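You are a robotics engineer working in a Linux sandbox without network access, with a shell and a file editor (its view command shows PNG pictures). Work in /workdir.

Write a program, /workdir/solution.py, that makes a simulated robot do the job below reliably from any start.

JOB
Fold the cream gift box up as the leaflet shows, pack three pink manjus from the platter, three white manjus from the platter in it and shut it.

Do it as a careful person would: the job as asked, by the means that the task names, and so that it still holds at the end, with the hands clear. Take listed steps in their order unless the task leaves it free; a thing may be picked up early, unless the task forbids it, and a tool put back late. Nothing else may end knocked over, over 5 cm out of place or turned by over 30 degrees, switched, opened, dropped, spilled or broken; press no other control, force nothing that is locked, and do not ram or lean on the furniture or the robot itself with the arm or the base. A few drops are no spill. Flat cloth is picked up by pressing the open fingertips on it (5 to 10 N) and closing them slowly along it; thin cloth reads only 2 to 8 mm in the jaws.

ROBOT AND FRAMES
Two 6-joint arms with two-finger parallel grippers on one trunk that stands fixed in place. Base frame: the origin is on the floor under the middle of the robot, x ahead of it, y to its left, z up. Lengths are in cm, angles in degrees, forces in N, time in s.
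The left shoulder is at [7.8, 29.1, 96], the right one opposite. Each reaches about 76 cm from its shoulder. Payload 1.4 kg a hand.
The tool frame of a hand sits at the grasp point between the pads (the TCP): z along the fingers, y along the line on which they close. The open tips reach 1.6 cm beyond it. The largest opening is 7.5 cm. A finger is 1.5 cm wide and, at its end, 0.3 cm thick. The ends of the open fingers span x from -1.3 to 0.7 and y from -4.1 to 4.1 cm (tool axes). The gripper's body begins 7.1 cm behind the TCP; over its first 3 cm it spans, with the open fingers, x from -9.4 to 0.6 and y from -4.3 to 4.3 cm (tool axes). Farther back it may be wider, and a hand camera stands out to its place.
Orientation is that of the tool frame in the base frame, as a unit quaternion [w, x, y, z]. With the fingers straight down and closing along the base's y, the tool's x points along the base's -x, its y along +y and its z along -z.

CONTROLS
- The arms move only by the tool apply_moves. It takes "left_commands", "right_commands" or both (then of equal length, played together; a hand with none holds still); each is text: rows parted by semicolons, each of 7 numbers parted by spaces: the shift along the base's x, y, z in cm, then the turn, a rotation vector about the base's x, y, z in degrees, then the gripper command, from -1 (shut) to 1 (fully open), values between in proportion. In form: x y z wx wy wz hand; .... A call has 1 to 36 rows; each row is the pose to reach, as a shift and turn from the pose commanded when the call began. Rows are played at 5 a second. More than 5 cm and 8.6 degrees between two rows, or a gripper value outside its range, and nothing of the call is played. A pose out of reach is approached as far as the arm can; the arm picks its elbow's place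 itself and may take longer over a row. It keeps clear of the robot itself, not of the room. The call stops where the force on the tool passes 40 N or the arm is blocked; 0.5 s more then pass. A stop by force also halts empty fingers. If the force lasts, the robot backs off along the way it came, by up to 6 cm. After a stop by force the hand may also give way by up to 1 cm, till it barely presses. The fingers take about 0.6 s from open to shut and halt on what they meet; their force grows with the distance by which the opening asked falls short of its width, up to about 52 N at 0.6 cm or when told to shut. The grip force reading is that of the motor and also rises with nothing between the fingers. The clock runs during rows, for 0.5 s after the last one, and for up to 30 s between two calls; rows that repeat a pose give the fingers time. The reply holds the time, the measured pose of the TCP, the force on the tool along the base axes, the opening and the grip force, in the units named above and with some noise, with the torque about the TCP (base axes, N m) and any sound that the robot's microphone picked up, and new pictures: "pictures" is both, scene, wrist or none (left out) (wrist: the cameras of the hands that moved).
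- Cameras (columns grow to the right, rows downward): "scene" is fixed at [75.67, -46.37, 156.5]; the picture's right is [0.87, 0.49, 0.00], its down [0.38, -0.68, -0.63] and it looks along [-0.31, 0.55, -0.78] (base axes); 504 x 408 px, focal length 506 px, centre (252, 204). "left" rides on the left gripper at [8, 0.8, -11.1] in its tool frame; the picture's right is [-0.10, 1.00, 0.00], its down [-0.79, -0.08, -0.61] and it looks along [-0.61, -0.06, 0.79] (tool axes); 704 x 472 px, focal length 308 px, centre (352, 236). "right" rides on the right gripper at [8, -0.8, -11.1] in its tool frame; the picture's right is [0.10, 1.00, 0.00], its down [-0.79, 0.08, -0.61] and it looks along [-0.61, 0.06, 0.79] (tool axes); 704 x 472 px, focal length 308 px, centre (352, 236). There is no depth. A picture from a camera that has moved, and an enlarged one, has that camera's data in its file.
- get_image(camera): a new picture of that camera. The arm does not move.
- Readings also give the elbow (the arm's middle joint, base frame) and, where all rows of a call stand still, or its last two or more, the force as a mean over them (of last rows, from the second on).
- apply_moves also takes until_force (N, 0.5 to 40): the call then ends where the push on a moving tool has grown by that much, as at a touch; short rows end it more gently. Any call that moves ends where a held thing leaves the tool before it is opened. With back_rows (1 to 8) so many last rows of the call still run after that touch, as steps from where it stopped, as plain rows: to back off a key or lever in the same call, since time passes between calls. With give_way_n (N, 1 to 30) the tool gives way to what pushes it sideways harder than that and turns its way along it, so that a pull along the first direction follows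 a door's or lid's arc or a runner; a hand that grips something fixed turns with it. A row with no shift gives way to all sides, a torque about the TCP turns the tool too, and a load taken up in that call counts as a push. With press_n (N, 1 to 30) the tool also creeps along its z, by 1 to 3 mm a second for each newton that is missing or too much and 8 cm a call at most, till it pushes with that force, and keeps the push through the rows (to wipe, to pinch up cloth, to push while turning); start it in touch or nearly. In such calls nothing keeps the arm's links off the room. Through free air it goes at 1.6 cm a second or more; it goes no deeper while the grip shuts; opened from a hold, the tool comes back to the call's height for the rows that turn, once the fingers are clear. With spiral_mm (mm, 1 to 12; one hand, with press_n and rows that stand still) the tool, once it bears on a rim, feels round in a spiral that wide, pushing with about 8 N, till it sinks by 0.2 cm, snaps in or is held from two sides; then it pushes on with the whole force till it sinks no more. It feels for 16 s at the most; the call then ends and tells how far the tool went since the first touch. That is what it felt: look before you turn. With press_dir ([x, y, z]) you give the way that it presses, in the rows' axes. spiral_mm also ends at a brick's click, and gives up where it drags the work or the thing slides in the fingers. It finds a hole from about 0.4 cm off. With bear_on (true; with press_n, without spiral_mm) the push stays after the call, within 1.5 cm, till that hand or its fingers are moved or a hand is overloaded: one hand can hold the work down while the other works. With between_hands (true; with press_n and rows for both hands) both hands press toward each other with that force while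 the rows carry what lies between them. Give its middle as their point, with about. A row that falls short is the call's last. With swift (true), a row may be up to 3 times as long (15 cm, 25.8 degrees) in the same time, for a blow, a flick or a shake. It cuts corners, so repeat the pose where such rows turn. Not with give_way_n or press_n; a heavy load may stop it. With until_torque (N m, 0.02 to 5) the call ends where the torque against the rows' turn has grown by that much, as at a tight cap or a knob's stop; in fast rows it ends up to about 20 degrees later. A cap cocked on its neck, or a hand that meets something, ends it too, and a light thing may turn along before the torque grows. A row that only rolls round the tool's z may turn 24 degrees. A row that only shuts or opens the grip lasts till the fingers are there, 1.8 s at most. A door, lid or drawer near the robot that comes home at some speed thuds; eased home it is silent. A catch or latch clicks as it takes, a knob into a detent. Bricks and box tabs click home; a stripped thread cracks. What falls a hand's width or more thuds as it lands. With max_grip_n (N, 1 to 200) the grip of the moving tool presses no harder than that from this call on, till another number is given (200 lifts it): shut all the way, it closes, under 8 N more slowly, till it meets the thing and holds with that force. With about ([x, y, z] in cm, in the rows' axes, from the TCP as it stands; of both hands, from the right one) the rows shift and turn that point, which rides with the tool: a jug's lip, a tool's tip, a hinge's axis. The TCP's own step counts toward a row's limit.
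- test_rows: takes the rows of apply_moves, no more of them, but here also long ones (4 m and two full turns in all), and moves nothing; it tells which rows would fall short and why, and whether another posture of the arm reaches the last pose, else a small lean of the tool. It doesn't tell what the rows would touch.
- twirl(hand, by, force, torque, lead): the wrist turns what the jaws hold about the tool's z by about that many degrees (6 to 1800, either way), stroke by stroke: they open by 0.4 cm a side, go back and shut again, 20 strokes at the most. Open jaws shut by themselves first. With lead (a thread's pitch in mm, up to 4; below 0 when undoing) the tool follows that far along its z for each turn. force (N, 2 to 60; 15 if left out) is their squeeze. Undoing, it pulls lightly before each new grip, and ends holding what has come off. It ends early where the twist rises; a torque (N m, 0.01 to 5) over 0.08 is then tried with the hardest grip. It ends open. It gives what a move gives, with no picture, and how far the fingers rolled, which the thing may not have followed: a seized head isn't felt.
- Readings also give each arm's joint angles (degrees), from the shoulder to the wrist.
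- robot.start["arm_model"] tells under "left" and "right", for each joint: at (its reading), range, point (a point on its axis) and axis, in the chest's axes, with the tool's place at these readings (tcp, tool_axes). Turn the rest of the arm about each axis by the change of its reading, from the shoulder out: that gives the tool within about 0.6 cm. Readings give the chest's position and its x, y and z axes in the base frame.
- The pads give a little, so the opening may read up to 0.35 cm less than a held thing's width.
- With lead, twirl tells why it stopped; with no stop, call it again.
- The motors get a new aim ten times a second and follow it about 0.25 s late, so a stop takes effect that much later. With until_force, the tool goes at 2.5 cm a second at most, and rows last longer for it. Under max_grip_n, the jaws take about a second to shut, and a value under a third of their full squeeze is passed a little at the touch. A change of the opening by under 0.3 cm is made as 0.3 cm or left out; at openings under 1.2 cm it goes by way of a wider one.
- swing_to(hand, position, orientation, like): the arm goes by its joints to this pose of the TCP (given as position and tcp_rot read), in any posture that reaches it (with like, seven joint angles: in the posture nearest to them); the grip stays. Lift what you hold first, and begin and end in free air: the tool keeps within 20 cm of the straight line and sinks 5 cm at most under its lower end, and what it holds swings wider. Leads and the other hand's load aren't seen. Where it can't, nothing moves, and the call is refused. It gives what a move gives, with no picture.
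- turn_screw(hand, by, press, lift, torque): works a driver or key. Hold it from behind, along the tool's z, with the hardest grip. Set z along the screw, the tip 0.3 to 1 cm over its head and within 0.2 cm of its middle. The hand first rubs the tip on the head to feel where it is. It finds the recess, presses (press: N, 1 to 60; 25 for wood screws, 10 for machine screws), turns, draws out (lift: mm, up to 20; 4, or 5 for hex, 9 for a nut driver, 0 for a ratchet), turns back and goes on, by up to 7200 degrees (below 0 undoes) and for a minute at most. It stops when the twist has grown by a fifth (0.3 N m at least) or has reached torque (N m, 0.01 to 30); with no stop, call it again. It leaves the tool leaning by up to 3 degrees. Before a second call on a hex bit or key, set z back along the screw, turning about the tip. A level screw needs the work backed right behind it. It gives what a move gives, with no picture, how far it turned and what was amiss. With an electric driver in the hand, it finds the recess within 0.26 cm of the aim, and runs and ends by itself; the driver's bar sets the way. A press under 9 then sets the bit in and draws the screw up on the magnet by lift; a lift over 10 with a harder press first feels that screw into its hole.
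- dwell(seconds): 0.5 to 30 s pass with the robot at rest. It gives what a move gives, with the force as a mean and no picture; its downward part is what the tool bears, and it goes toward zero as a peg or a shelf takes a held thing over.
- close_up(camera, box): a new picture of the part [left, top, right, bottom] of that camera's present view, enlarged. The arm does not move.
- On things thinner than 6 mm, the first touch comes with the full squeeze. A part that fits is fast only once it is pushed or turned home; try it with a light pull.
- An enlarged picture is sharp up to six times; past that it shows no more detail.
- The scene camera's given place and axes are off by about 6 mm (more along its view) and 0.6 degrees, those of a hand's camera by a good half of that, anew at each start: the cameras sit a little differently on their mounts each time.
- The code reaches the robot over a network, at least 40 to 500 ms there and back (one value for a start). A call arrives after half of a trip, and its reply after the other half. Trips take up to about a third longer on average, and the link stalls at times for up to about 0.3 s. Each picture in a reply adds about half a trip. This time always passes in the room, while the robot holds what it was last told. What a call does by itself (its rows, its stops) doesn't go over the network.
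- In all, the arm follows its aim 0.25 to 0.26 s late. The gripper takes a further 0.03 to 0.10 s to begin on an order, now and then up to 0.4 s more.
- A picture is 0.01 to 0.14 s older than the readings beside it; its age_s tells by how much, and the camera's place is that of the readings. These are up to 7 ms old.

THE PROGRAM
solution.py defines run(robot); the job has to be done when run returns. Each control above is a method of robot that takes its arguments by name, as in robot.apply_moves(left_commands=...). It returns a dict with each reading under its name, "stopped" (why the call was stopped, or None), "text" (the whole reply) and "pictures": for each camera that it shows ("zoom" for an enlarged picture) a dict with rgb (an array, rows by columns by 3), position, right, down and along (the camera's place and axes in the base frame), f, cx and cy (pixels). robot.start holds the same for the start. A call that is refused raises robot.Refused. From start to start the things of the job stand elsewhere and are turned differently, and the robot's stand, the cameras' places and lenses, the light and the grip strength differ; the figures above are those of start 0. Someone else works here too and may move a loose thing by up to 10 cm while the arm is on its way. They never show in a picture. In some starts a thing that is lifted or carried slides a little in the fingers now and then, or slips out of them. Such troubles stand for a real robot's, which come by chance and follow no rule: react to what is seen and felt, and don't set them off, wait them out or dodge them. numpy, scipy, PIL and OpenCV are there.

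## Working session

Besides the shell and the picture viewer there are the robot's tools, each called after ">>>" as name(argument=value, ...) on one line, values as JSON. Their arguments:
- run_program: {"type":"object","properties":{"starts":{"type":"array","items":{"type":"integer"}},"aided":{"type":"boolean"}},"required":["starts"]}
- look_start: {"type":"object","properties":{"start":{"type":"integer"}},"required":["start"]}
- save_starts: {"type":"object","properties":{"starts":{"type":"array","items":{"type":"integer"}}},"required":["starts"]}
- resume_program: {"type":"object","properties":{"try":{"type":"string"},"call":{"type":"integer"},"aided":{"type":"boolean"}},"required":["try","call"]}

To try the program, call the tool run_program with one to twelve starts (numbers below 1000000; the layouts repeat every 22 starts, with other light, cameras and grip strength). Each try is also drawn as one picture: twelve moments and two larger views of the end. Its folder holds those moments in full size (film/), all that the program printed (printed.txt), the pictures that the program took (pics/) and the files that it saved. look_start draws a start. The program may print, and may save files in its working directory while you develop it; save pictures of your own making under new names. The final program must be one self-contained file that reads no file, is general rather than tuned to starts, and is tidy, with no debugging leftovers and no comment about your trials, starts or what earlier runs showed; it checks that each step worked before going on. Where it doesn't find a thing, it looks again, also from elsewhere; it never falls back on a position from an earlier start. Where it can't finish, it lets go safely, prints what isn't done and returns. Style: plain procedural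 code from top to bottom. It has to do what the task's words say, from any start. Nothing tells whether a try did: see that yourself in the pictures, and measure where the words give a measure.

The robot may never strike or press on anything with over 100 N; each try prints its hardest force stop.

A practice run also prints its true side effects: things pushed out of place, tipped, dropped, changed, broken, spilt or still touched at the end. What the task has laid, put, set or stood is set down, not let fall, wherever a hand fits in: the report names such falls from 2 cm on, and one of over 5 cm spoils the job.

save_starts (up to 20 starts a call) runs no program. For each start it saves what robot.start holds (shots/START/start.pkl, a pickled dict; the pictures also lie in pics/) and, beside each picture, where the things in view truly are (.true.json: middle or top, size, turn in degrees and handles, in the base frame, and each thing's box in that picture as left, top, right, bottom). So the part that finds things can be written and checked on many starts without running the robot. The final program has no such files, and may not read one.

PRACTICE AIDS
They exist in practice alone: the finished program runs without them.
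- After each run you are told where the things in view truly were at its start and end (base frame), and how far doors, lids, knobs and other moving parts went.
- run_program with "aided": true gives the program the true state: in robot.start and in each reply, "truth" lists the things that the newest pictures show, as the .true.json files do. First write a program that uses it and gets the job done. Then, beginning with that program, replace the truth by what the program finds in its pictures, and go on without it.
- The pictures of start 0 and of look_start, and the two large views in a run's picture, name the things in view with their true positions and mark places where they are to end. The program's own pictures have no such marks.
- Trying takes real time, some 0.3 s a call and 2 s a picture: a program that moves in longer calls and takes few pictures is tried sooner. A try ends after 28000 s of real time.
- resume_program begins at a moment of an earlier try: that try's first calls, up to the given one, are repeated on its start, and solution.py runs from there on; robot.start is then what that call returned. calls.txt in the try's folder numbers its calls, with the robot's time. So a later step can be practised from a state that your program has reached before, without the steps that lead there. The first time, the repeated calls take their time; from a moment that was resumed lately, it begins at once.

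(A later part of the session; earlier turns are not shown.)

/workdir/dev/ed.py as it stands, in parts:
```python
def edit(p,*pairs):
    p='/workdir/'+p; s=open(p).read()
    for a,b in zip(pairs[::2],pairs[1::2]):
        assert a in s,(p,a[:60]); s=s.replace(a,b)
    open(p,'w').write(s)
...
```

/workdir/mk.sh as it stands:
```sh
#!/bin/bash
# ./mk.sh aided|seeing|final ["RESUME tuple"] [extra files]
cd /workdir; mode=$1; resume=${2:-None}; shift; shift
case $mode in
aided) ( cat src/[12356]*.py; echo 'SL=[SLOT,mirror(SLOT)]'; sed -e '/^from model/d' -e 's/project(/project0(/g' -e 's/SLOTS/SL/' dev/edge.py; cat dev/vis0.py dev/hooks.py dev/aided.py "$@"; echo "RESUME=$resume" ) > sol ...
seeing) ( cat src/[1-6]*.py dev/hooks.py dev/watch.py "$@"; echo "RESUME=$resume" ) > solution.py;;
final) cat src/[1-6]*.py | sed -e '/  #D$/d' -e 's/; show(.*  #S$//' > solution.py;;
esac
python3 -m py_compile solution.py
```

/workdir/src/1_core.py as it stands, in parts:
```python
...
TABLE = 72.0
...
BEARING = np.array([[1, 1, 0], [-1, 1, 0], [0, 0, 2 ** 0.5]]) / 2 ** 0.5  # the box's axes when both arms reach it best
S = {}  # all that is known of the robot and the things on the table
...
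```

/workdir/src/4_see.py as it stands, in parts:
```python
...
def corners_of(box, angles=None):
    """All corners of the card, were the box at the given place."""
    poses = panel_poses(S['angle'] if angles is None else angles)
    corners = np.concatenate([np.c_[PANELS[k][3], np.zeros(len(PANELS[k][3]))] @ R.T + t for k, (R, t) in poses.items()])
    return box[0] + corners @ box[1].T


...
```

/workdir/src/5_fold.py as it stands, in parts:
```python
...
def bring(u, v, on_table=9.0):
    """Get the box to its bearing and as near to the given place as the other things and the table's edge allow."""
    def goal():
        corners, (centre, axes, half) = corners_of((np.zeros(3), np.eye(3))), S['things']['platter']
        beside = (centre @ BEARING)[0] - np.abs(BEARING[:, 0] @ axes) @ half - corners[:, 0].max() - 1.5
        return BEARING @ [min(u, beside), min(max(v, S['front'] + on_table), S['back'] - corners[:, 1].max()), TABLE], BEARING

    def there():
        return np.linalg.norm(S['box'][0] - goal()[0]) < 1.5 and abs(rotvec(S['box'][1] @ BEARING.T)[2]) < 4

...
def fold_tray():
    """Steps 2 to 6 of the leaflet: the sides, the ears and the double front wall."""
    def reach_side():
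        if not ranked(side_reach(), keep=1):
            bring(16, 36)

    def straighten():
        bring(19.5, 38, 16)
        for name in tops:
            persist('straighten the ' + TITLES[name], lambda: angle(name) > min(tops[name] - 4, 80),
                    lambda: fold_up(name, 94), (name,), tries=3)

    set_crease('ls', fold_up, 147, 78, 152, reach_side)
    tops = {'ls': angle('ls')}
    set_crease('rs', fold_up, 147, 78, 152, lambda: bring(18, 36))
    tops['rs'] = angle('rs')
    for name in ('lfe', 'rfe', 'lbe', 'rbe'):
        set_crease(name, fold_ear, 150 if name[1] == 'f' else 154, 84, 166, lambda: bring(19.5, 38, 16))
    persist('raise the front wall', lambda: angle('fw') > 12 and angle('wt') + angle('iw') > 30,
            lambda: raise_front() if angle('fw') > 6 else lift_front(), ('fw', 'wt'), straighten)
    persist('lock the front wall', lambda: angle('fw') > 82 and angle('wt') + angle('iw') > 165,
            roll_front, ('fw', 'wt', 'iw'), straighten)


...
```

```bash
cd /workdir; sed -n 1,330p src/4_see.py
```

```text
# ---------------------------------------------------------------- pictures

def project(view, points):
    d = (points - view['eye']) @ view['axes']
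    return view['f'] * d[..., :2] / np.maximum(d[..., 2:], 1) + view['centre']


def given(picture):
    """The camera's axes and place as the robot tells them."""
    axes = np.c_[picture['right'], picture['down'], picture['along']]
    return Rotation.from_matrix(axes).as_matrix(), np.array(picture['position'], float)


def view_of(picture, axes, eye):
    """A picture with its camera, the tones of its red and blue, and a mask of what the robot leaves free."""
    rgb = picture['rgb']
    tone = cv2.GaussianBlur(np.log(rgb[..., ::2] + np.float32(20)), (0, 0), 0.8)
    return dict(rgb=rgb, tone=tone, free=np.ones(rgb.shape[:2], np.uint8), axes=axes, eye=eye,
                size=np.array(rgb.shape[1::-1]), f=picture['f'], centre=np.array([picture['cx'], picture['cy']]) - 0.5)


def scale_at(view, point):
    """Pixels to a cm."""
    return view['f'] / np.maximum((point - view['eye']) @ view['axes'][:, 2], 1)


def scene_view(points=None, margin=3.0):
    """A new view of the scene camera, enlarged round the points if there are any."""
    if points is None:
        picture = call('get_image', camera='scene')['pictures']['scene']
    else:
        size, pixels = S['scene']['size'], project(S['scene'], points)
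        low, high = np.clip([pixels.min(0), pixels.max(0)], 0, size)
        half = size * np.clip(np.max(((high - low) / 2 + margin * scale_at(S['scene'], points[0])) / size), 0.14, 0.5)
        middle = np.clip((low + high) / 2, half, size - half)
        picture = call('close_up', camera='scene', box=[int(v) for v in (*(middle - half), *(middle + half))])['pictures']['zoom']
    return masked(view_of(picture, S['scene']['axes'], S['scene']['eye']))


def masked(view):
    """Leave out of a view what the crossbar and the arms may hide."""
    free = np.ones_like(view['free'])
    corners = project(view, BAR[0] + (BAR[1] + 0.7) * list(product((-1, 1), repeat=3)))
    cv2.fillConvexPoly(free, cv2.convexHull(corners.astype(np.int32)), 0)
    for h in HANDS:
        shoulder, elbow = true_chain(h, joints(h))[2][1:3]
        centres = np.r_[balls(h, joints(h), S['reply'][h + '_finger_gap']), np.linspace(shoulder, elbow, 6)]
        for centre, radius in zip(centres, np.r_[RADII, [4.5] * 6]):
            if (centre - view['eye']) @ view['axes'][:, 2] > 10:
                x, y = project(view, centre)
                cv2.circle(free, (int(x), int(y)), int((1.1 * radius + 0.7) * scale_at(view, centre)), 0, -1)
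    return dict(view, free=free)


def sample(view, layer, points):
    """A layer of the view at the pixels that show the points; zero outside the picture."""
    pixels = project(view, points).astype(np.float32)
    return cv2.remap(view[layer], pixels.reshape(-1, pixels.shape[-2], 2), None, cv2.INTER_NEAREST).astype(float)


def hand_view(h):
    """A new view of a hand's camera, without its dark fingers."""
    picture = call('get_image', camera=h)['pictures'][h]
    view = view_of(picture, *camera_pose(h, joints(h)))
    dark = cv2.morphologyEx((view['rgb'].max(2) < 95).astype(np.uint8), cv2.MORPH_OPEN, np.ones((9, 9)))
    return dict(view, free=1 - cv2.dilate(dark, np.ones((7, 7))), picture=picture, joints=joints(h))


# ---------------------------------------------------------------- matching outlines

def edge_maps(view, reach):
    """For eight directions: how much more of an edge runs within reach of each pixel than round about."""
    gx, gy = (cv2.Sobel(view['tone'], -1, *order) / 8 for order in ((1, 0), (0, 1)))
    disc = cv2.getStructuringElement(cv2.MORPH_ELLIPSE, (2 * int(0.7 * reach) + 1,) * 2)
    maps = []
    for c, s in turn(np.outer(np.arange(8) * 22.5, UP))[:, :2, 0].tolist():
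        clear = np.maximum(((c * gx + s * gy) ** 2 - 4 * (c * gy - s * gx) ** 2).sum(-1), 0)
        clear = cv2.GaussianBlur(clear / (clear + 0.03 ** 2) * view['free'], (0, 0), 0.8)
        near = cv2.GaussianBlur(cv2.dilate(clear, disc), (0, 0), 0.5 * reach)
        maps.append((near - 0.15 - 0.7 * cv2.blur(near, (int(20 + 6 * reach),) * 2)) * view['free'])
    return np.pad(maps, ((0, 0), (1, 1), (1, 1)))


def support(view, maps, points, steps, shifts=np.zeros((1, 3))):
    """The length of an outline, in cm, that the picture bears out less what it denies, for each shift of it."""
    run = project(view, points + steps) - project(view, points)
    direction = np.round(np.arctan2(run[:, 0], -run[:, 1]) * 8 / np.pi).astype(int) % 8
    pixels = np.clip(project(view, points + shifts[:, None]) + 1.5, 0, np.array(maps.shape[:0:-1]) - 1).astype(int)
    return maps[direction, pixels[..., 1], pixels[..., 0]] @ (np.hypot(*run.T) / scale_at(view, points))


def grid(span, step):
    marks = step * np.arange(-round(span / step), round(span / step) + 1)
    return np.array([(x, y, 0) for x in marks for y in marks])


def locate(view, outline, place, span, swing, step):
    """The place and axes, within span and swing of those given, at which an outline fits the picture best."""
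    maps, shifts, found = edge_maps(view, max(1.5, step * scale_at(view, place[0]))), grid(span, step), []
    for yaw in 4 * step * np.arange(-round(swing / 4 / step), round(swing / 4 / step) + 1):
        axes = turn(yaw * UP) @ place[1]
        scores = support(view, maps, *outline((place[0], axes)), shifts)
        found.append((scores.max(), (place[0] + shifts[scores.argmax()], axes)))
    return max(found, key=lambda o: o[0])[1]


def refine(view, drawn, spread, ranges):
    """Fit unknowns to the nearest edges; returns them, and the share of the outline in sight that fits.

    drawn(x) gives pixels on the outline, pixels a step further along it, whether the picture has to darken
    to the right of it, and whether it is in sight."""
    x = np.zeros(len(spread))
    for reach in ranges:
        pixels, ahead, darkens, shown = drawn(x)
        shown = shown & np.all((pixels > 2) & (pixels < view['size'] - 3), 1)
        shown[shown] = view['free'][tuple(pixels[shown].astype(int).T[::-1])]
        if shown.sum() < 8:
            return x, 0.0
        pixels, run = pixels[shown], (ahead - pixels)[shown]
        normal, offsets = unit(run[:, ::-1] * [-1, 1] + 1e-9), np.arange(-reach - 1, reach + 1.1, 0.5)
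        line = (pixels[:, None] + offsets[:, None] * normal[:, None]).astype(np.float32)
        tone = cv2.remap(view['tone'], line, None, cv2.INTER_LINEAR, borderMode=cv2.BORDER_REPLICATE)
        fall = tone[:, :-2] - tone[:, 2:]
        slope = np.where(darkens[shown, None], fall @ [0.4, 1.0], np.hypot(fall[..., 0], fall[..., 1]))
        slope = slope * cv2.remap(view['free'], line, None, cv2.INTER_NEAREST)[:, 1:-1]
        before, here, after = slope[:, :-2], slope[:, 1:-1], slope[:, 2:]
        peaks = here * (here > before) * (here >= after) * (here > 0.025)
        rank = peaks / (peaks + 0.1) * np.exp(-0.5 * (offsets[2:-2] / reach) ** 2)
        pick = np.arange(len(pixels)), rank.argmax(1)
        error = offsets[2:-2][pick[1]] + 0.25 * (after - before)[pick] / np.maximum(2 * here - before - after, 1e-6)[pick]
        error = np.where(rank[pick] > 0, error, 99)
        J = np.stack([dot(drawn(x + 0.02 * d)[0][shown] - pixels, normal) / 0.02 for d in np.diag(spread)], 1)
        noise, change = max(0.5, reach / 4), np.zeros(len(x))
        for _ in range(6):
            weight = rank[pick] / (1 + ((error - J @ change) / noise) ** 2) / (3 * noise) ** 2
            change = np.linalg.solve(J.T @ (weight[:, None] * J) + np.eye(len(x)), J.T @ (weight * error) - x / spread)
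        x = x + change * spread
    return x, np.mean(np.abs(error - J @ change) < 1.2)


def shifted(place, x):
    return place[0] + [x[0], x[1], 0], turn(x[2] * UP) @ place[1]


def along_outline(corners, step=0.6):
    """Points spread along a polygon's sides, and the steps between them, anticlockwise."""
    corners = np.array(corners, float)
    if cv2.contourArea(corners.astype(np.float32), oriented=True) < 0:
        corners = corners[::-1]
    for a, b in zip(corners, np.roll(corners, -1, 0)):
        count = int(round(np.linalg.norm(b - a) / step))
        for i in range(count):
            yield np.r_[a + (b - a) * (i + 0.5) / count, 0], np.r_[(b - a) / count, 0]


# ---------------------------------------------------------------- seeing the box

@lru_cache(maxsize=None)
def card():
    """The blank as a raster of panel numbers, and points on the outline of both faces of each panel."""
    y, x = np.mgrid[-20:33:0.05, -17:17:0.05]
    sheet, rows = np.full(x.shape, 255, np.uint8), []
    for i, (*_, corners) in enumerate(PANELS.values()):
        cv2.fillPoly(sheet, [np.round((np.array(corners) + [17, 20]) * 20).astype(np.int32)], i)
    outlines = [(i, 1, v[3]) for i, v in enumerate(PANELS.values())] + [(0, -1, SLOT), (0, -1, mirror(SLOT))]
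    for (i, sense, corners), face in product(outlines, (1, -1)):
        for point, step in along_outline(corners):
            outward = sense * unit(cross(step, UP))
            beyond = panel_at(sheet, point + 0.08 * outward)
            crease = max(i, beyond) if beyond != 255 and sense > 0 else 0
            rows.append((i, face, point + 0.15 * (1 + face) * UP, face * sense * step, outward, crease))
    return (sheet, *map(np.array, zip(*rows)))


def panel_at(sheet, points):
    cells = np.clip((points[..., :2] + [17.025, 20.025]) * 20, 0, np.array(sheet.shape[::-1]) - 1).astype(int)
    return sheet[cells[..., 1], cells[..., 0]]


def box_edges(view, box, angles, without=()):
    """Points and steps on the card's edges; which of them border on a dark cut face, and which are in sight."""
    sheet, owner, face, flat, steps, outward, crease = card()
    R, t = map(np.array, zip(*panel_poses(angles).values()))
    eye = apply(R.swapaxes(1, 2), (view['eye'] - box[0]) @ box[1] - t)
    points, sight = apply(R[owner], flat) + t[owner], unit(eye[owner] - flat)
    there = np.array([name not in without for name in PANELS])
    bent = np.array([abs(angles.get(name, 0)) > 35 and name not in without for name in PANELS])
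    facing, cut = sight[:, 2] * face > 0, (0.3 * dot(sight, outward) * scale_at(view, box[0]) > 1.0) & (crease == 0)
    shown = there[owner] & np.where(crease > 0, facing & (face < 0) & bent[crease], facing | cut)
    for i in np.flatnonzero(there & ((t[:, 2] != 0) | (R[:, 2, 2] < 1))):
        local = (points[shown] - t[i]) @ R[i]
        f = (0.15 - local[:, 2:]) / (eye[i, 2] - local[:, 2:] + 1e-9)
        hit = panel_at(sheet, local + f * (eye[i] - local)) == i
        shown[shown] = ~(hit & (f[:, 0] > 0.003) & (f[:, 0] < 1) & (owner[shown] != i))
    lying = (points[:, 2] < 0.5) & (crease == 0) & (owner > 0)
    return box[0] + points @ box[1].T, apply((box[1] @ R)[owner], steps), cut | lying, shown


def box_outline(view, box, angles, without=()):
    """The edges in sight, each counted once."""
    points, steps, _, shown = box_edges(view, box, angles, without)
    return points[shown], steps[shown]


def draw(view, points, steps, darkens, shown):
    return project(view, points), project(view, points + steps), darkens, shown


def family(names):
    """The panels named and all that hang on them."""
    found = set(names)
    for name, (parent, *_) in PANELS.items():
        if parent in found:
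            found.add(name)
    return found


def bent(angles, name, value):
    """The angles with one crease changed; the two creases of the wall top count as one."""
    return {**angles, **(strip_at(angles.get('fw', 0), value) if name == 'wt' else {name: value})}


def find_creases(view, maps, box, angles, names, trust):
    """Try the whole swing of each crease named, from the base outward, keeping the likeliest few."""
    best, names = [(0.0, angles)], [name for name in PANELS if name in names and name != 'iw']
    for i, name in enumerate(names):
        step, last = (1.5 if name in ('fw', 'bw', 'l') else 3), (186 if name == 'wt' else 150 if name[-1] == 'e' else 120)
        values, found = np.arange(-15 if name[-1] == 'e' else -3, last, step), []
        expected = angles.get(name, 0) + (name == 'wt') * angles.get('iw', 0)
        doubts = trust * np.interp(np.abs(values - expected), [3, 12, 40, 180], [0, 0.5, 1, 1.3])
        for doubt, so_far in best:
            trials = [bent(so_far, name, value) for value in values]
            scores = np.array([support(view, maps, *box_outline(view, box, trial, family(names[i + 1:])))[0] for trial in trials])
            scores = np.r_[-999, scores - doubts - doubt, -999]
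            peaks = np.flatnonzero((scores[1:-1] > scores[:-2]) & (scores[1:-1] >= scores[2:]))
            found += [(scores[k + 1], doubt + doubts[k], trials[k]) for k in peaks]
        best = [o[1:] for o in sorted(found, key=lambda o: -o[0])[:3]]
    return best[0][1]


def fit_box(view, box, angles, loose):
    """The box's place and the angles of the loose creases, fitted closely, and how well they fit."""
    def state(x):
        return shifted(box, x), {**angles, **{name: angles.get(name, 0) + v for name, v in zip(loose, x[3:])}}

    spread = np.r_[0.5, 0.5, 2, [4.0] * len(loose)]
    x, fit = refine(view, lambda x: draw(view, *box_edges(view, *state(x))), spread, (5, 3, 2, 2))
    return (*state(x), fit)


def read_box(view, box, creases):
    """What a view shows of the box, when the given creases have been worked on."""
    angles, moved = S['angle'], family(creases)
    box = locate(view, lambda place: box_outline(view, place, angles, moved), box, 2.5, 7, 0.25)
    maps = edge_maps(view, 0.2 * scale_at(view, box[0]))
    angles = find_creases(view, maps, box, angles, creases, 1.0)
    loose = [name for name in PANELS if name in creases or abs(angles.get(name, 0)) > 3]
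    for name in loose:
        angles = find_creases(view, maps, box, angles, [name], 1.0 if name in creases else 4.0)
    return fit_box(view, box, angles, loose)


def corners_of(box, angles=None):
    """All corners of the card, were the box at the given place."""
    poses = panel_poses(S['angle'] if angles is None else angles)
    corners = np.concatenate([np.c_[PANELS[k][3], np.zeros(len(PANELS[k][3]))] @ R.T + t for k, (R, t) in poses.items()])
    return box[0] + corners @ box[1].T


def glance(box, creases):
    """Read the box from a view that has room for it also with the given creases flat."""
    view = scene_view(np.r_[corners_of(box), corners_of(box, {**S['angle'], **dict.fromkeys(creases, 0)})])
    seen('look', view, creases, read_box(view, box, creases), box)  #D
    return read_box(view, box, creases)


def look(*creases):
    """Find the box and the angles of its creases anew: where it should be, else round about; and then the food."""
    found = []
    for attempt, enough in enumerate((0.7, 0.6, 0.55, 0.45)):
        if attempt > 1:
            park(*HANDS, aside=attempt - 2.0)
        box = S['box']
        if attempt:
            view = scene_view()
            box = locate(view, lambda place: [v[::2] for v in box_outline(view, place, S['angle'], family(creases))],
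                         box, 8 + 6 * attempt, 60, 0.7)
        found.append(glance(box, creases))
        box, angles, fit = max(found, key=lambda o: o[2])
        if fit > enough:
            place_box(box)
            S['angle'] = angles
            look_at_food()
            checkpoint()  #D
            return
    raise Trouble('the box is not to be seen')


def place_box(box):
    """Note the box's new place; what is packed goes with it."""
    for manju in S['manjus']:
        if in_box(manju['at']):
            manju['at'] = box[0] + box[1] @ S['box'][1].T @ (manju['at'] - S['box'][0])
    S['box'] = box


def confirm_box():
    """Make sure, shortly before touching it, that the box is still where it was seen."""
    view = scene_view(corners_of(S['box']))
    outline = box_outline(view, S['box'], S['angle'])
    box, _, fit = fit_box(view, S['box'], S['angle'], [])
    seen('confirm', view, (), (box, S['angle'], fit), S['box'])  #D
    if sample(view, 'free', outline[0]).sum() > 60 and (fit < 0.45 or np.abs(corners_of(box) - corners_of(S['box'])).max() > 0.7):
        raise Trouble('the box has been moved')


# ---------------------------------------------------------------- seeing the platter and the manjus
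PLATTER = np.array([6.9, 10.9, 0.4])
MANJU = np.array([(1.9, -1.4), (2.1, -1.1), (2.24, -0.75), (2.3, -0.35), (2.28, 0), (2.17, 0.35), (1.95, 0.7),
                  (1.6, 1.0), (1.15, 1.23), (0.6, 1.37), (0, 1.4)])


def in_box(point):
    x, y, z = (point - S['box'][0]) @ S['box'][1]
    return abs(x) < 10 and abs(y) < 7.5 and z < 5


def pinkness(rgb):
```

```bash
cd /workdir; sed -n 330,620p src/4_see.py
```

```text
def pinkness(rgb):
    return (rgb[..., 0] + rgb[..., 2] - 2 * rgb[..., 1]) / (rgb.sum(-1) + 30)


def platter_edges(view, place, grown=(0, 0)):
    """The platter's outline: its foot on the camera's side and its top on the others."""
    points, steps = map(np.array, zip(*along_outline(PLATTER[:2] * [(1, 1), (-1, 1), (-1, -1), (1, -1)])))
    points, steps = points * (1 + np.r_[grown, 0] / PLATTER) @ place[1].T, steps @ place[1].T
    far = dot(cross(steps, UP), view['eye'] - place[0] - points) < 0
    return place[0] + points + np.outer(far, 2 * PLATTER[2] * UP), -steps


def find_platter(view, place, span, swing):
    place = locate(view, lambda place: platter_edges(view, place), place, span, swing, 0.5)
    every = np.ones(len(platter_edges(view, place)[0]), bool)
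    x, fit = refine(view, lambda x: draw(view, *platter_edges(view, shifted(place, x), x[3:]), every, every),
                    np.array([0.5, 0.5, 2, 0.3, 0.3]), (8, 5, 3, 2))
    if fit > 0.5:
        centre, axes = shifted(place, x)
        S['things']['platter'] = centre + PLATTER[2] * UP, axes, PLATTER + np.r_[x[3:], 0]
    return fit > 0.5


def manju_edges(view, centre):
    """The outline of a manju as the camera sees it."""
    axes = frame(centre - view['eye'], view['axes'][:, 0])
    around = turn(np.outer(np.arange(0, 360, 9), UP))[..., 0] @ axes.T
    level = np.hypot(around[:, 0], around[:, 1]) + 1e-6
    radius, height = MANJU[np.argmax(np.c_[level, around[:, 2]] @ MANJU.T, 1)].T
    return centre + around * [1, 1, 0] * (radius / level)[:, None] + np.outer(height, UP), 0.35 * cross(around, axes[:, 2])


def resting(view, point):
    """Where on the line of sight through a point a manju's middle is when it lies on what is there."""
    def at(height):
        return point + (view['eye'] - point) * (TABLE + height + 1.4 - point[2]) / (view['eye'] - point)[2]

    centre, axes, half = S['things']['platter']
    if np.all(np.abs((at(0.8) - centre) @ axes)[:2] < half[:2] + 0.5):
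        return at(0.8)
    return at(0.3 if panel_at(card()[0], (at(0.3) - S['box'][0]) @ S['box'][1]) != 255 else 0)


def find_manjus(view, centre, span):
    """The manjus that a view shows round a point, the clearest first."""
    maps, found = edge_maps(view, max(1.5, 0.2 * scale_at(view, centre))), []
    tile = min(span, 4)
    shifts = grid(tile, 0.2)
    middles = centre + grid(2 * tile * np.ceil((span - tile) / tile / 2), 2 * tile)
    scores = np.concatenate([support(view, maps, *manju_edges(view, middle), shifts) for middle in middles])
    places = (middles[:, None] + shifts).reshape(-1, 3)
    while scores.max() > 4.0:
        place, score = places[scores.argmax()], scores.max()
        scores = scores * (np.linalg.norm(places - place, axis=1) > 3)
        top = sample(view, 'rgb', place + 0.3 * UP + grid(0.9, 0.3))[0]
        colour, upper = np.median(top, 0), manju_edges(view, place)[0][:, 2] > place[2] - 0.9
        pink = pinkness(colour) > 0.035
        if colour[2] > (0.55 if pink else 0.7) * colour[0] > 55 and top[:, 1].std() < 0.15 * colour[1]:
            x, fit = refine(view, lambda x: draw(view, *manju_edges(view, place + [*x, 0]), upper & False, upper),
                            np.array([0.5, 0.5]), (5, 3, 2))
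            found.append(dict(colour='pink' if pink else 'white', at=resting(view, place + [*x, 0])))
            found[-1].update(score=score, rgb=colour, fit=fit)  #D
    return found


def match_manjus(found):
    """Give each manju that isn't packed the nearest one seen of its colour."""
    taken = [m['at'] for m in S['manjus'] if m['packed'] or m['seen']]
    pairs = [(np.linalg.norm(m['at'] - f['at']), m, f) for m in S['manjus'] for f in found if m['colour'] == f['colour']]
    for _, manju, sighting in sorted(pairs, key=lambda o: o[0]):
        if not (manju['packed'] or manju['seen']) and all(np.linalg.norm(sighting['at'] - p) > 3.5 for p in taken):
            manju.update(at=sighting['at'], seen=True)
            taken.append(manju['at'])
    return all(m['packed'] or m['seen'] for m in S['manjus'])


def look_at_food():
    """Find the platter and the manjus that aren't packed: first on it, then in the box, then round about."""
    for manju in S['manjus']:
        manju['seen'] = False
    for span in (1, 13):
        centre, axes, _ = S['things']['platter']
        view = scene_view(centre + grid(10 + span, 10 + span), 0)
        if find_platter(view, (centre - PLATTER[2] * UP, axes), span + 1, 3 * span):
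            break
    centre = S['things']['platter'][0] + 1.8 * UP
    found = find_manjus(view, centre, 12)
    seen_food(view, found)  #D
    if not match_manjus(found):
        around = sorted(centre + grid(20, 20), key=lambda p: np.linalg.norm(p - S['box'][0]))
        for centre in [W(0, 0, 1.7)] + [p for p in around if (p @ BEARING)[1] < S['back'] - 10]:
            view = scene_view(centre + grid(11, 11), 0)
            found = find_manjus(view, centre, 12)
            seen_food(view, found)  #D
            if match_manjus(found):
                break


def sight_manju(h, manju):
    """Where the camera of a hand that stands over a manju sees it."""
    view = hand_view(h)
    view['free'][:] = 1
    found = find_manjus(view, manju['at'], 2.0)
    seen_food(view, found, h)  #D
    if not found or found[0]['colour'] != manju['colour']:
        raise Trouble('the manju is not where it was')
    return found[0]['at']


# ---------------------------------------------------------------- finding the things and calibrating
FINGERTIPS = np.array([[0.58, -3.96, 1.58], [0.58, 3.96, 1.58]])
STANCES = [(10, 0, 0, 0), (30, 20, 45, -4), (45, 0, 0, 3), (30, -20, -45, 0), (20, 10, -10, 5),
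           (38, -10, 20, -3), (15, -15, 30, 2), (25, 15, -30, -2)]


def fit_camera(view, box, doubt=1.0, tries=1):
    """The view with its camera so placed that it shows the flat blank at the given place; and how well it fits."""
    def moved(x):
        return dict(view, axes=turn((first + x)[:3]) @ view['axes'], eye=view['eye'] + (first + x)[3:])

    edges, spread, found = box_edges(view, box, {}), np.repeat([doubt, doubt ** 0.5], 3), []
    ranges = [reach for reach in (45, 30, 30, 20, 20, 12, 12, 8, 5, 3, 2, 2) if reach < 12 * doubt]
    for attempt in range(tries):
        first = S['dice'].normal(size=6) * spread * 0.7 * (attempt > 0)
        x, fit = refine(view, lambda x: draw(moved(x), *edges), spread, ranges)
        found.append((moved(x), fit))
        if fit > 0.9:
            break
    return max(found, key=lambda o: o[1])


def over_blank(h, pitch, side, roll, shift):
    """A free pose from which the hand's camera looks at the blank."""
    options = []
    for back, across in product(range(-12, 29, 4), (-6, 0, 6)):
        target = W(shift + across, -2, 0) - back * radial(h, W(0, 0, 0))
        R = tool(h, target, pitch, side, roll)
        sight, camera = R @ [-0.35, 0, 0.93], R @ [8, 0, -12.7]
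        p = target + sight * (10 + camera[2]) / sight[2] - camera
        options.append((np.hypot(back, across) / 10, h, [way(p, R, 7.5)], ()))
    return [o['path'][0] for o in ranked(options, enough=3.0) if o['room'] > 2][:1]


def note_mount(h, picture):
    """Add to what is known of where the camera is meant to sit on the hand."""
    axes, eye = given(picture)
    T, O = chain(h, np.array(S['reply'][h + '_joint angles'])[JOINTS])[:2]
    S['mounts'][h].append(np.r_[rotvec(O.T @ axes), (eye - T) @ O])
    mean = np.mean(S['mounts'][h], 0)
    S['mount'][h] = turn(mean[:3]), mean[3:]


def views_of_blank(h):
    """Pictures of the flat blank from several postures, each with its camera's true place in the box frame."""
    views, (o, B) = [], S['box']
    for stance in STANCES:
        for w in over_blank(h, *stance) if len(views) < 5 else ():
            travel(h, w['p'], w['R'], 7.5)
            move(hold=1, **{h: way()})
            view = hand_view(h)
            note_mount(h, view.pop('picture'))
            view, fit = fit_camera(view, S['box'], 4.0, tries=12)
            D.setdefault('cal', []).append(dict(view, tone=0, box=(o, B), fit=fit))  #D
            if fit > 0.8:
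                views.append(dict(view, axes=B.T @ view['axes'], eye=(view['eye'] - o) @ B))
    park(h)
    return views


def fingertip_pixel(red, guess):
    x0, y0 = int(guess[0]) - 25, int(guess[1]) - 25
    patch = cv2.GaussianBlur(red.astype(np.float32), (0, 0), 0.7)[y0:y0 + 60, x0:x0 + 50]
    low, high = np.percentile(patch[45:], 15), np.median(patch[:8])
    dark = np.clip((high - patch) / (high - low), 0, 1)
    labels = cv2.connectedComponents(cv2.morphologyEx((dark > 0.5).astype(np.uint8), cv2.MORPH_OPEN, np.ones((3, 3))))[1]
    ys, xs = np.nonzero(labels == np.bincount(labels[-1], labels[-1] > 0).argmax())
    top = ys.min()
    column = xs[ys <= top + 2].mean()
    profile = map_coordinates(dark, [np.arange(top - 3, top + 3), np.full(6, column)], order=1)
    return np.array([x0 + column, y0 + top + 2.5 - np.clip(profile / max(profile[-1], 0.1), 0, 1).sum()])


def calibrate(views):
    """Fit both arms' errors and the blank's place to the hands' views; returns the place and the typical misfit."""
    def tips(h, cal):
        R, t = S['mount'][h]
        return project(dict(views[h][0], axes=turn(cal[21:24]) @ R, eye=t + cal[24:27]), FINGERTIPS)

    def unknowns(x):
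        return shifted(S['box'], x[:3]), dict(zip(HANDS, CAL_MEAN + x[3:].reshape(2, -1) * CAL_SPREAD))

    def errors(x):
        (o, B), cal = unknowns(x)
        found = [x]
        for h in HANDS:
            found.append((tips(h, cal[h]) - fingers[h]).ravel() / 0.5)
            for view in views[h]:
                axes, eye = camera_pose(h, view['joints'], cal[h])
                found.append(rotvec(axes @ (B @ view['axes']).T) / 0.15)
                found.append((eye + 22 * axes[:, 2] - o - B @ (view['eye'] + 22 * view['axes'][:, 2])) / 0.05)
        return np.concatenate(found)

    reds = {h: np.max([view['rgb'][..., 0] for view in views[h]], 0) for h in HANDS}
    fingers = {h: np.array([fingertip_pixel(reds[h], guess) for guess in tips(h, CAL_MEAN)]) for h in HANDS}
    fit = least_squares(errors, np.zeros(3 + 2 * len(CAL_MEAN)), loss='soft_l1', f_scale=2.5, max_nfev=20)
    box, S['cal'] = unknowns(fit.x)
    return box, np.sqrt(np.mean(fit.fun[len(fit.x):] ** 2))


def find_blank(aside):
    """The flat blank's place by the scene camera, and an enlarged view of it."""
    park(*HANDS, aside=aside)
    view = scene_view()
    box = locate(view, lambda place: [v[::3] for v in box_outline(view, place, {})],
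                 (np.array([42.0, 10.0, TABLE]), BEARING), 28, 90, 0.7)
    view = scene_view(corners_of(box))
    box = read_box(view, box, ())[0]
    if fit_camera(view, box)[1] < 0.6:
        raise Trouble('the blank is not to be seen')
    return box, view


def find_food():
    """Find the platter, beginning at what is pink, and the manjus on it."""
    view, points = scene_view(), np.array([50, 0, TABLE + 2.5]) + grid(45, 0.7)
    rgb = sample(view, 'rgb', points)[0]
    pink = points[(pinkness(rgb) > 0.06) & (rgb[:, 2] > 0.95 * rgb[:, 1]) & (rgb[:, 0] > 120)]
    if not len(pink) or not find_platter(view, (np.median(pink, 0) - 2.5 * UP, BEARING), 12, 90):
        raise Trouble('the platter is not to be seen')
    centre = S['things']['platter'][0] + 1.8 * UP
    view = scene_view(centre + grid(11, 11), 0)
    found = find_manjus(view, centre, 12)
    seen_food(view, found)  #D
    S['manjus'] = []
    for colour in ('pink', 'white'):
        S['manjus'] += [dict(m, seen=True, packed=False) for m in found if m['colour'] == colour][:3]
    if len(S['manjus']) < 6:
        raise Trouble('the manjus are not all to be seen')


def find_bounds():
    """Note how far the box may go: back to the leaflet that leans behind the blank, and forward to the table's edge."""
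    u, v, _ = (corners_of(S['box']) @ BEARING).T
    S['back'] = v.max()
    axes = BEARING @ turn([-15, 0, 0])
    S['things']['leaflet'] = BEARING @ [u.mean(), v.max() + 1.5, TABLE] + 20 * axes[:, 1], axes, np.array([40, 20, 32.0])
    view, ahead = scene_view(), v.min() - np.arange(1, 20, 0.5)
    strips = np.array([[(x, y, TABLE) for x in u.mean() + np.arange(40)] for y in ahead]) @ BEARING.T
    change = np.abs(sample(view, 'tone', strips[2:]) - sample(view, 'tone', strips[:-2])).max(-1)
    edge = np.flatnonzero(np.median(change, 1) > 0.15)
    S['front'] = ahead[edge[0] + 1] if len(edge) else v.min()


def survey():
    """Find the things, and measure the errors of the arms and the cameras on the flat blank."""
    pictures = S['robot'].start['pictures']
    camera = view_of(pictures['scene'], *given(pictures['scene']))
    S['mounts'] = {h: [] for h in HANDS}
    for h in HANDS:
        note_mount(h, pictures[h])
    for attempt in range(4):
        S['scene'] = {key: camera[key] for key in ('axes', 'eye', 'size', 'f', 'centre')}
        try:
            S['box'] = find_blank(attempt % 2)[0]
            find_food()
            find_bounds()
            views = {h: views_of_blank(h) for h in HANDS}
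            (o, B), view = find_blank(attempt % 2)
            if np.abs(corners_of((o, B)) - corners_of(S['box'])).max() > 0.8 or min(map(len, views.values())) < 4:
                raise Trouble('the hands have too few good views of the blank')
            S['box'], misfit = calibrate(views)
            spin = S['box'][1] @ B.T
            view = dict(view, axes=spin @ view['axes'], eye=S['box'][0] + spin @ (view['eye'] - o))
            view, fit = fit_camera(view, S['box'])
            print('   calibrated', round(misfit, 2), round(fit, 2), np.round([v['fit'] for v in D['cal']], 2)); dump('cal', D.pop('cal'))  #D
            if misfit < 2 and fit > 0.6:
                S['scene'].update(axes=view['axes'], eye=view['eye'])
                find_food()
                find_bounds()
                look()  #D
                return
        except Trouble as trouble:
            print('Looking round: %s' % trouble)
            withdraw()
    raise Trouble('the things could not be found and measured')
```

```bash
cd /workdir/dev; cat ed.py; cat dry.py; cat > /tmp/e.py <<'EOF'
from ed import *
edit('src/5_fold.py',
"""        corners, (centre, axes, half) = corners_of((np.zeros(3), np.eye(3))), S['things']['platter']
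        beside = (centre @ BEARING)[0] - np.abs(BEARING[:, 0] @ axes) @ half - corners[:, 0].max() - 1.5
        return BEARING @ [min(u, beside), min(max(v, S['front'] + on_table), S['back'] - corners[:, 1].max()), TABLE], BEARING
""",
"""        corners, (centre, axes, half) = corners_of((np.zeros(3), np.eye(3))), S['things']['platter']
        (x, y, _), (width, depth, _) = centre @ BEARING, np.abs(BEARING.T @ axes) @ half + 1.5
        back = min(max(v, S['front'] + on_table), S['back'] - corners[:, 1].max())
        beside = x - width - corners[back + corners[:, 1] < max(y + depth + 3, back + 8), 0].max()
        return BEARING @ [min(u, beside), back, TABLE], BEARING
""",
"bring(19.5, 38, 16)\n        for name in tops", "bring(22, 39, 16)\n        for name in tops",
"lambda: bring(19.5, 38, 16))", "lambda: bring(22, 39, 16))")
EOF
PYTHONPATH=. python3 /tmp/e.py; cd ..; ./mk.sh seeing; nproc; cd dev; for k in 0 6 2 13 20 7 3 18; do (OMP_NUM_THREADS=1 timeout 500 python3 dry.py $k > /tmp/dry_$k.txt 2>&1 &) ; done; sleep 200; for k in 0 6 2 13 20 7 3 18; do echo "== $k"; grep -v '^ >' /tmp/dry_$k.txt | tail -8 | cut -c1-160; done
```

```text
def edit(p,*pairs):
    p='/workdir/'+p; s=open(p).read()
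    for a,b in zip(pairs[::2],pairs[1::2]):
        assert a in s,(p,a[:60]); s=s.replace(a,b)
    open(p,'w').write(s)
def cut(p,start,end,new):
    p='/workdir/'+p; s=open(p).read(); i=s.index(start); j=s.index(end,i) if end else len(s); open(p,'w').write(s[:i]+new+s[j:])
"""dry run: python3 dry.py start [why]  (solution.py with a perfect kinematic robot)"""
import sys,os,pickle,json,numpy as np,time
os.makedirs('/tmp/dry',exist_ok=True); os.chdir('/tmp/dry')
G={'DRY':True,'WHYALL':len(sys.argv)>2}; exec(compile(open('/workdir/solution.py').read(),'solution.py','exec'),G); S=G['S']
k=int(sys.argv[1]) if len(sys.argv)>1 else 0
st=pickle.load(open(f'/workdir/shots/{k}/start.pkl','rb'))
st['truth']=json.load(open(f'/workdir/shots/{k}/pics/000_scene.true.json'))['things']
class Fake:
    start=st; Refused=RuntimeError
    def __getattr__(s,n): return lambda **k: dict({a:b for a,b in st.items() if a!='truth'},text='',stopped=None)
_play=G['play']
def play(rows,hold=0,**o):
    _play(rows,hold,**o); r=S['reply']=dict(S['reply'])
    for h in G['HANDS']:
        r[h+'_joint angles']=list(np.insert(S['aim'][h],2,0)); r[h+'_finger_gap']=S['grip'][h] or (4.4 if S['angle'].get('bw',0)>10 else 0.9)
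G['play']=play; G['joints']=lambda h:S['aim'][h]
_d=G['call']
def call(n,**k):
    r=S['reply']; out=_d(n,**k); S['reply']=r; S['clicks']+=2; return out
G['call']=call
t=time.time(); G['run'](Fake()); print('dry done',k,G['D']['n'],'calls',round(time.time()-t),'s')
2
== 0
== 6
== 2
== 13
== 20
== 7
== 3
== 18
```

```bash
sleep 120; for k in 0 6 2 13 20 7 3 18; do echo "== $k"; grep -v '^ >' /tmp/dry_$k.txt | tail -8 | cut -c1-160; done; pgrep -f dry.py | wc -l
```

```text
== 0
front 16.879407174513783 true 13.500229628926576 back 71.50796093013157
views left 5
views right 5
The box is folded, packed and shut.
dry done 0 305 calls 263 s
== 6
front 16.254795649075774 true 13.500229628926562 back 71.46775327708481
views left 5
views right 5
The box is folded, packed and shut.
dry done 6 305 calls 269 s
== 2
front 14.167379199411116 true 13.512014741946352 back 71.17673387014825
views left 5
views right 5
The box is folded, packed and shut.
dry done 2 305 calls 268 s
== 13
front 14.305187540310875 true 13.512014741946345 back 69.67518754031087
views left 5
views right 5
The box is folded, packed and shut.
dry done 13 305 calls 267 s
== 20
front 20.235296028903537 true 18.50890266233128 back 77.38131835567084
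views left 5
views right 5
The box is folded, packed and shut.
dry done 20 306 calls 268 s
== 7
front 14.739502115361635 true 13.500229628926562 back 69.10950211536164
views left 5
views right 5
The box is folded, packed and shut.
dry done 7 305 calls 269 s
== 3
Trying to pack a white manju: the manju is out of reach
Trying to pack a white manju: the manju is out of reach
Trying to pack a white manju: the manju is out of reach
Trying to pack a white manju: the manju is out of reach
Trying to pack a white manju: the manju is out of reach
Trying to pack a white manju: the manju is out of reach
Stopped: could not pack a white manju. Not done: pack the white manjus; shut the box.
dry done 3 262 calls 262 s
== 18
Trying to pack a white manju: the manju is out of reach
Trying to pack a white manju: the manju is out of reach
Trying to pack a white manju: the manju is out of reach
Trying to pack a white manju: the manju is out of reach
Trying to pack a white manju: the manju is out of reach
Trying to pack a white manju: the manju is out of reach
Stopped: could not pack a white manju. Not done: pack the white manjus; shut the box.
dry done 18 262 calls 240 s
0
```

```bash
cd /workdir; ./mk.sh seeing; tail -1 solution.py; ls runs | tail -5
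```

```text
RESUME=None
071_start8
072_start0
072_start13
072_start5
072_start8
```

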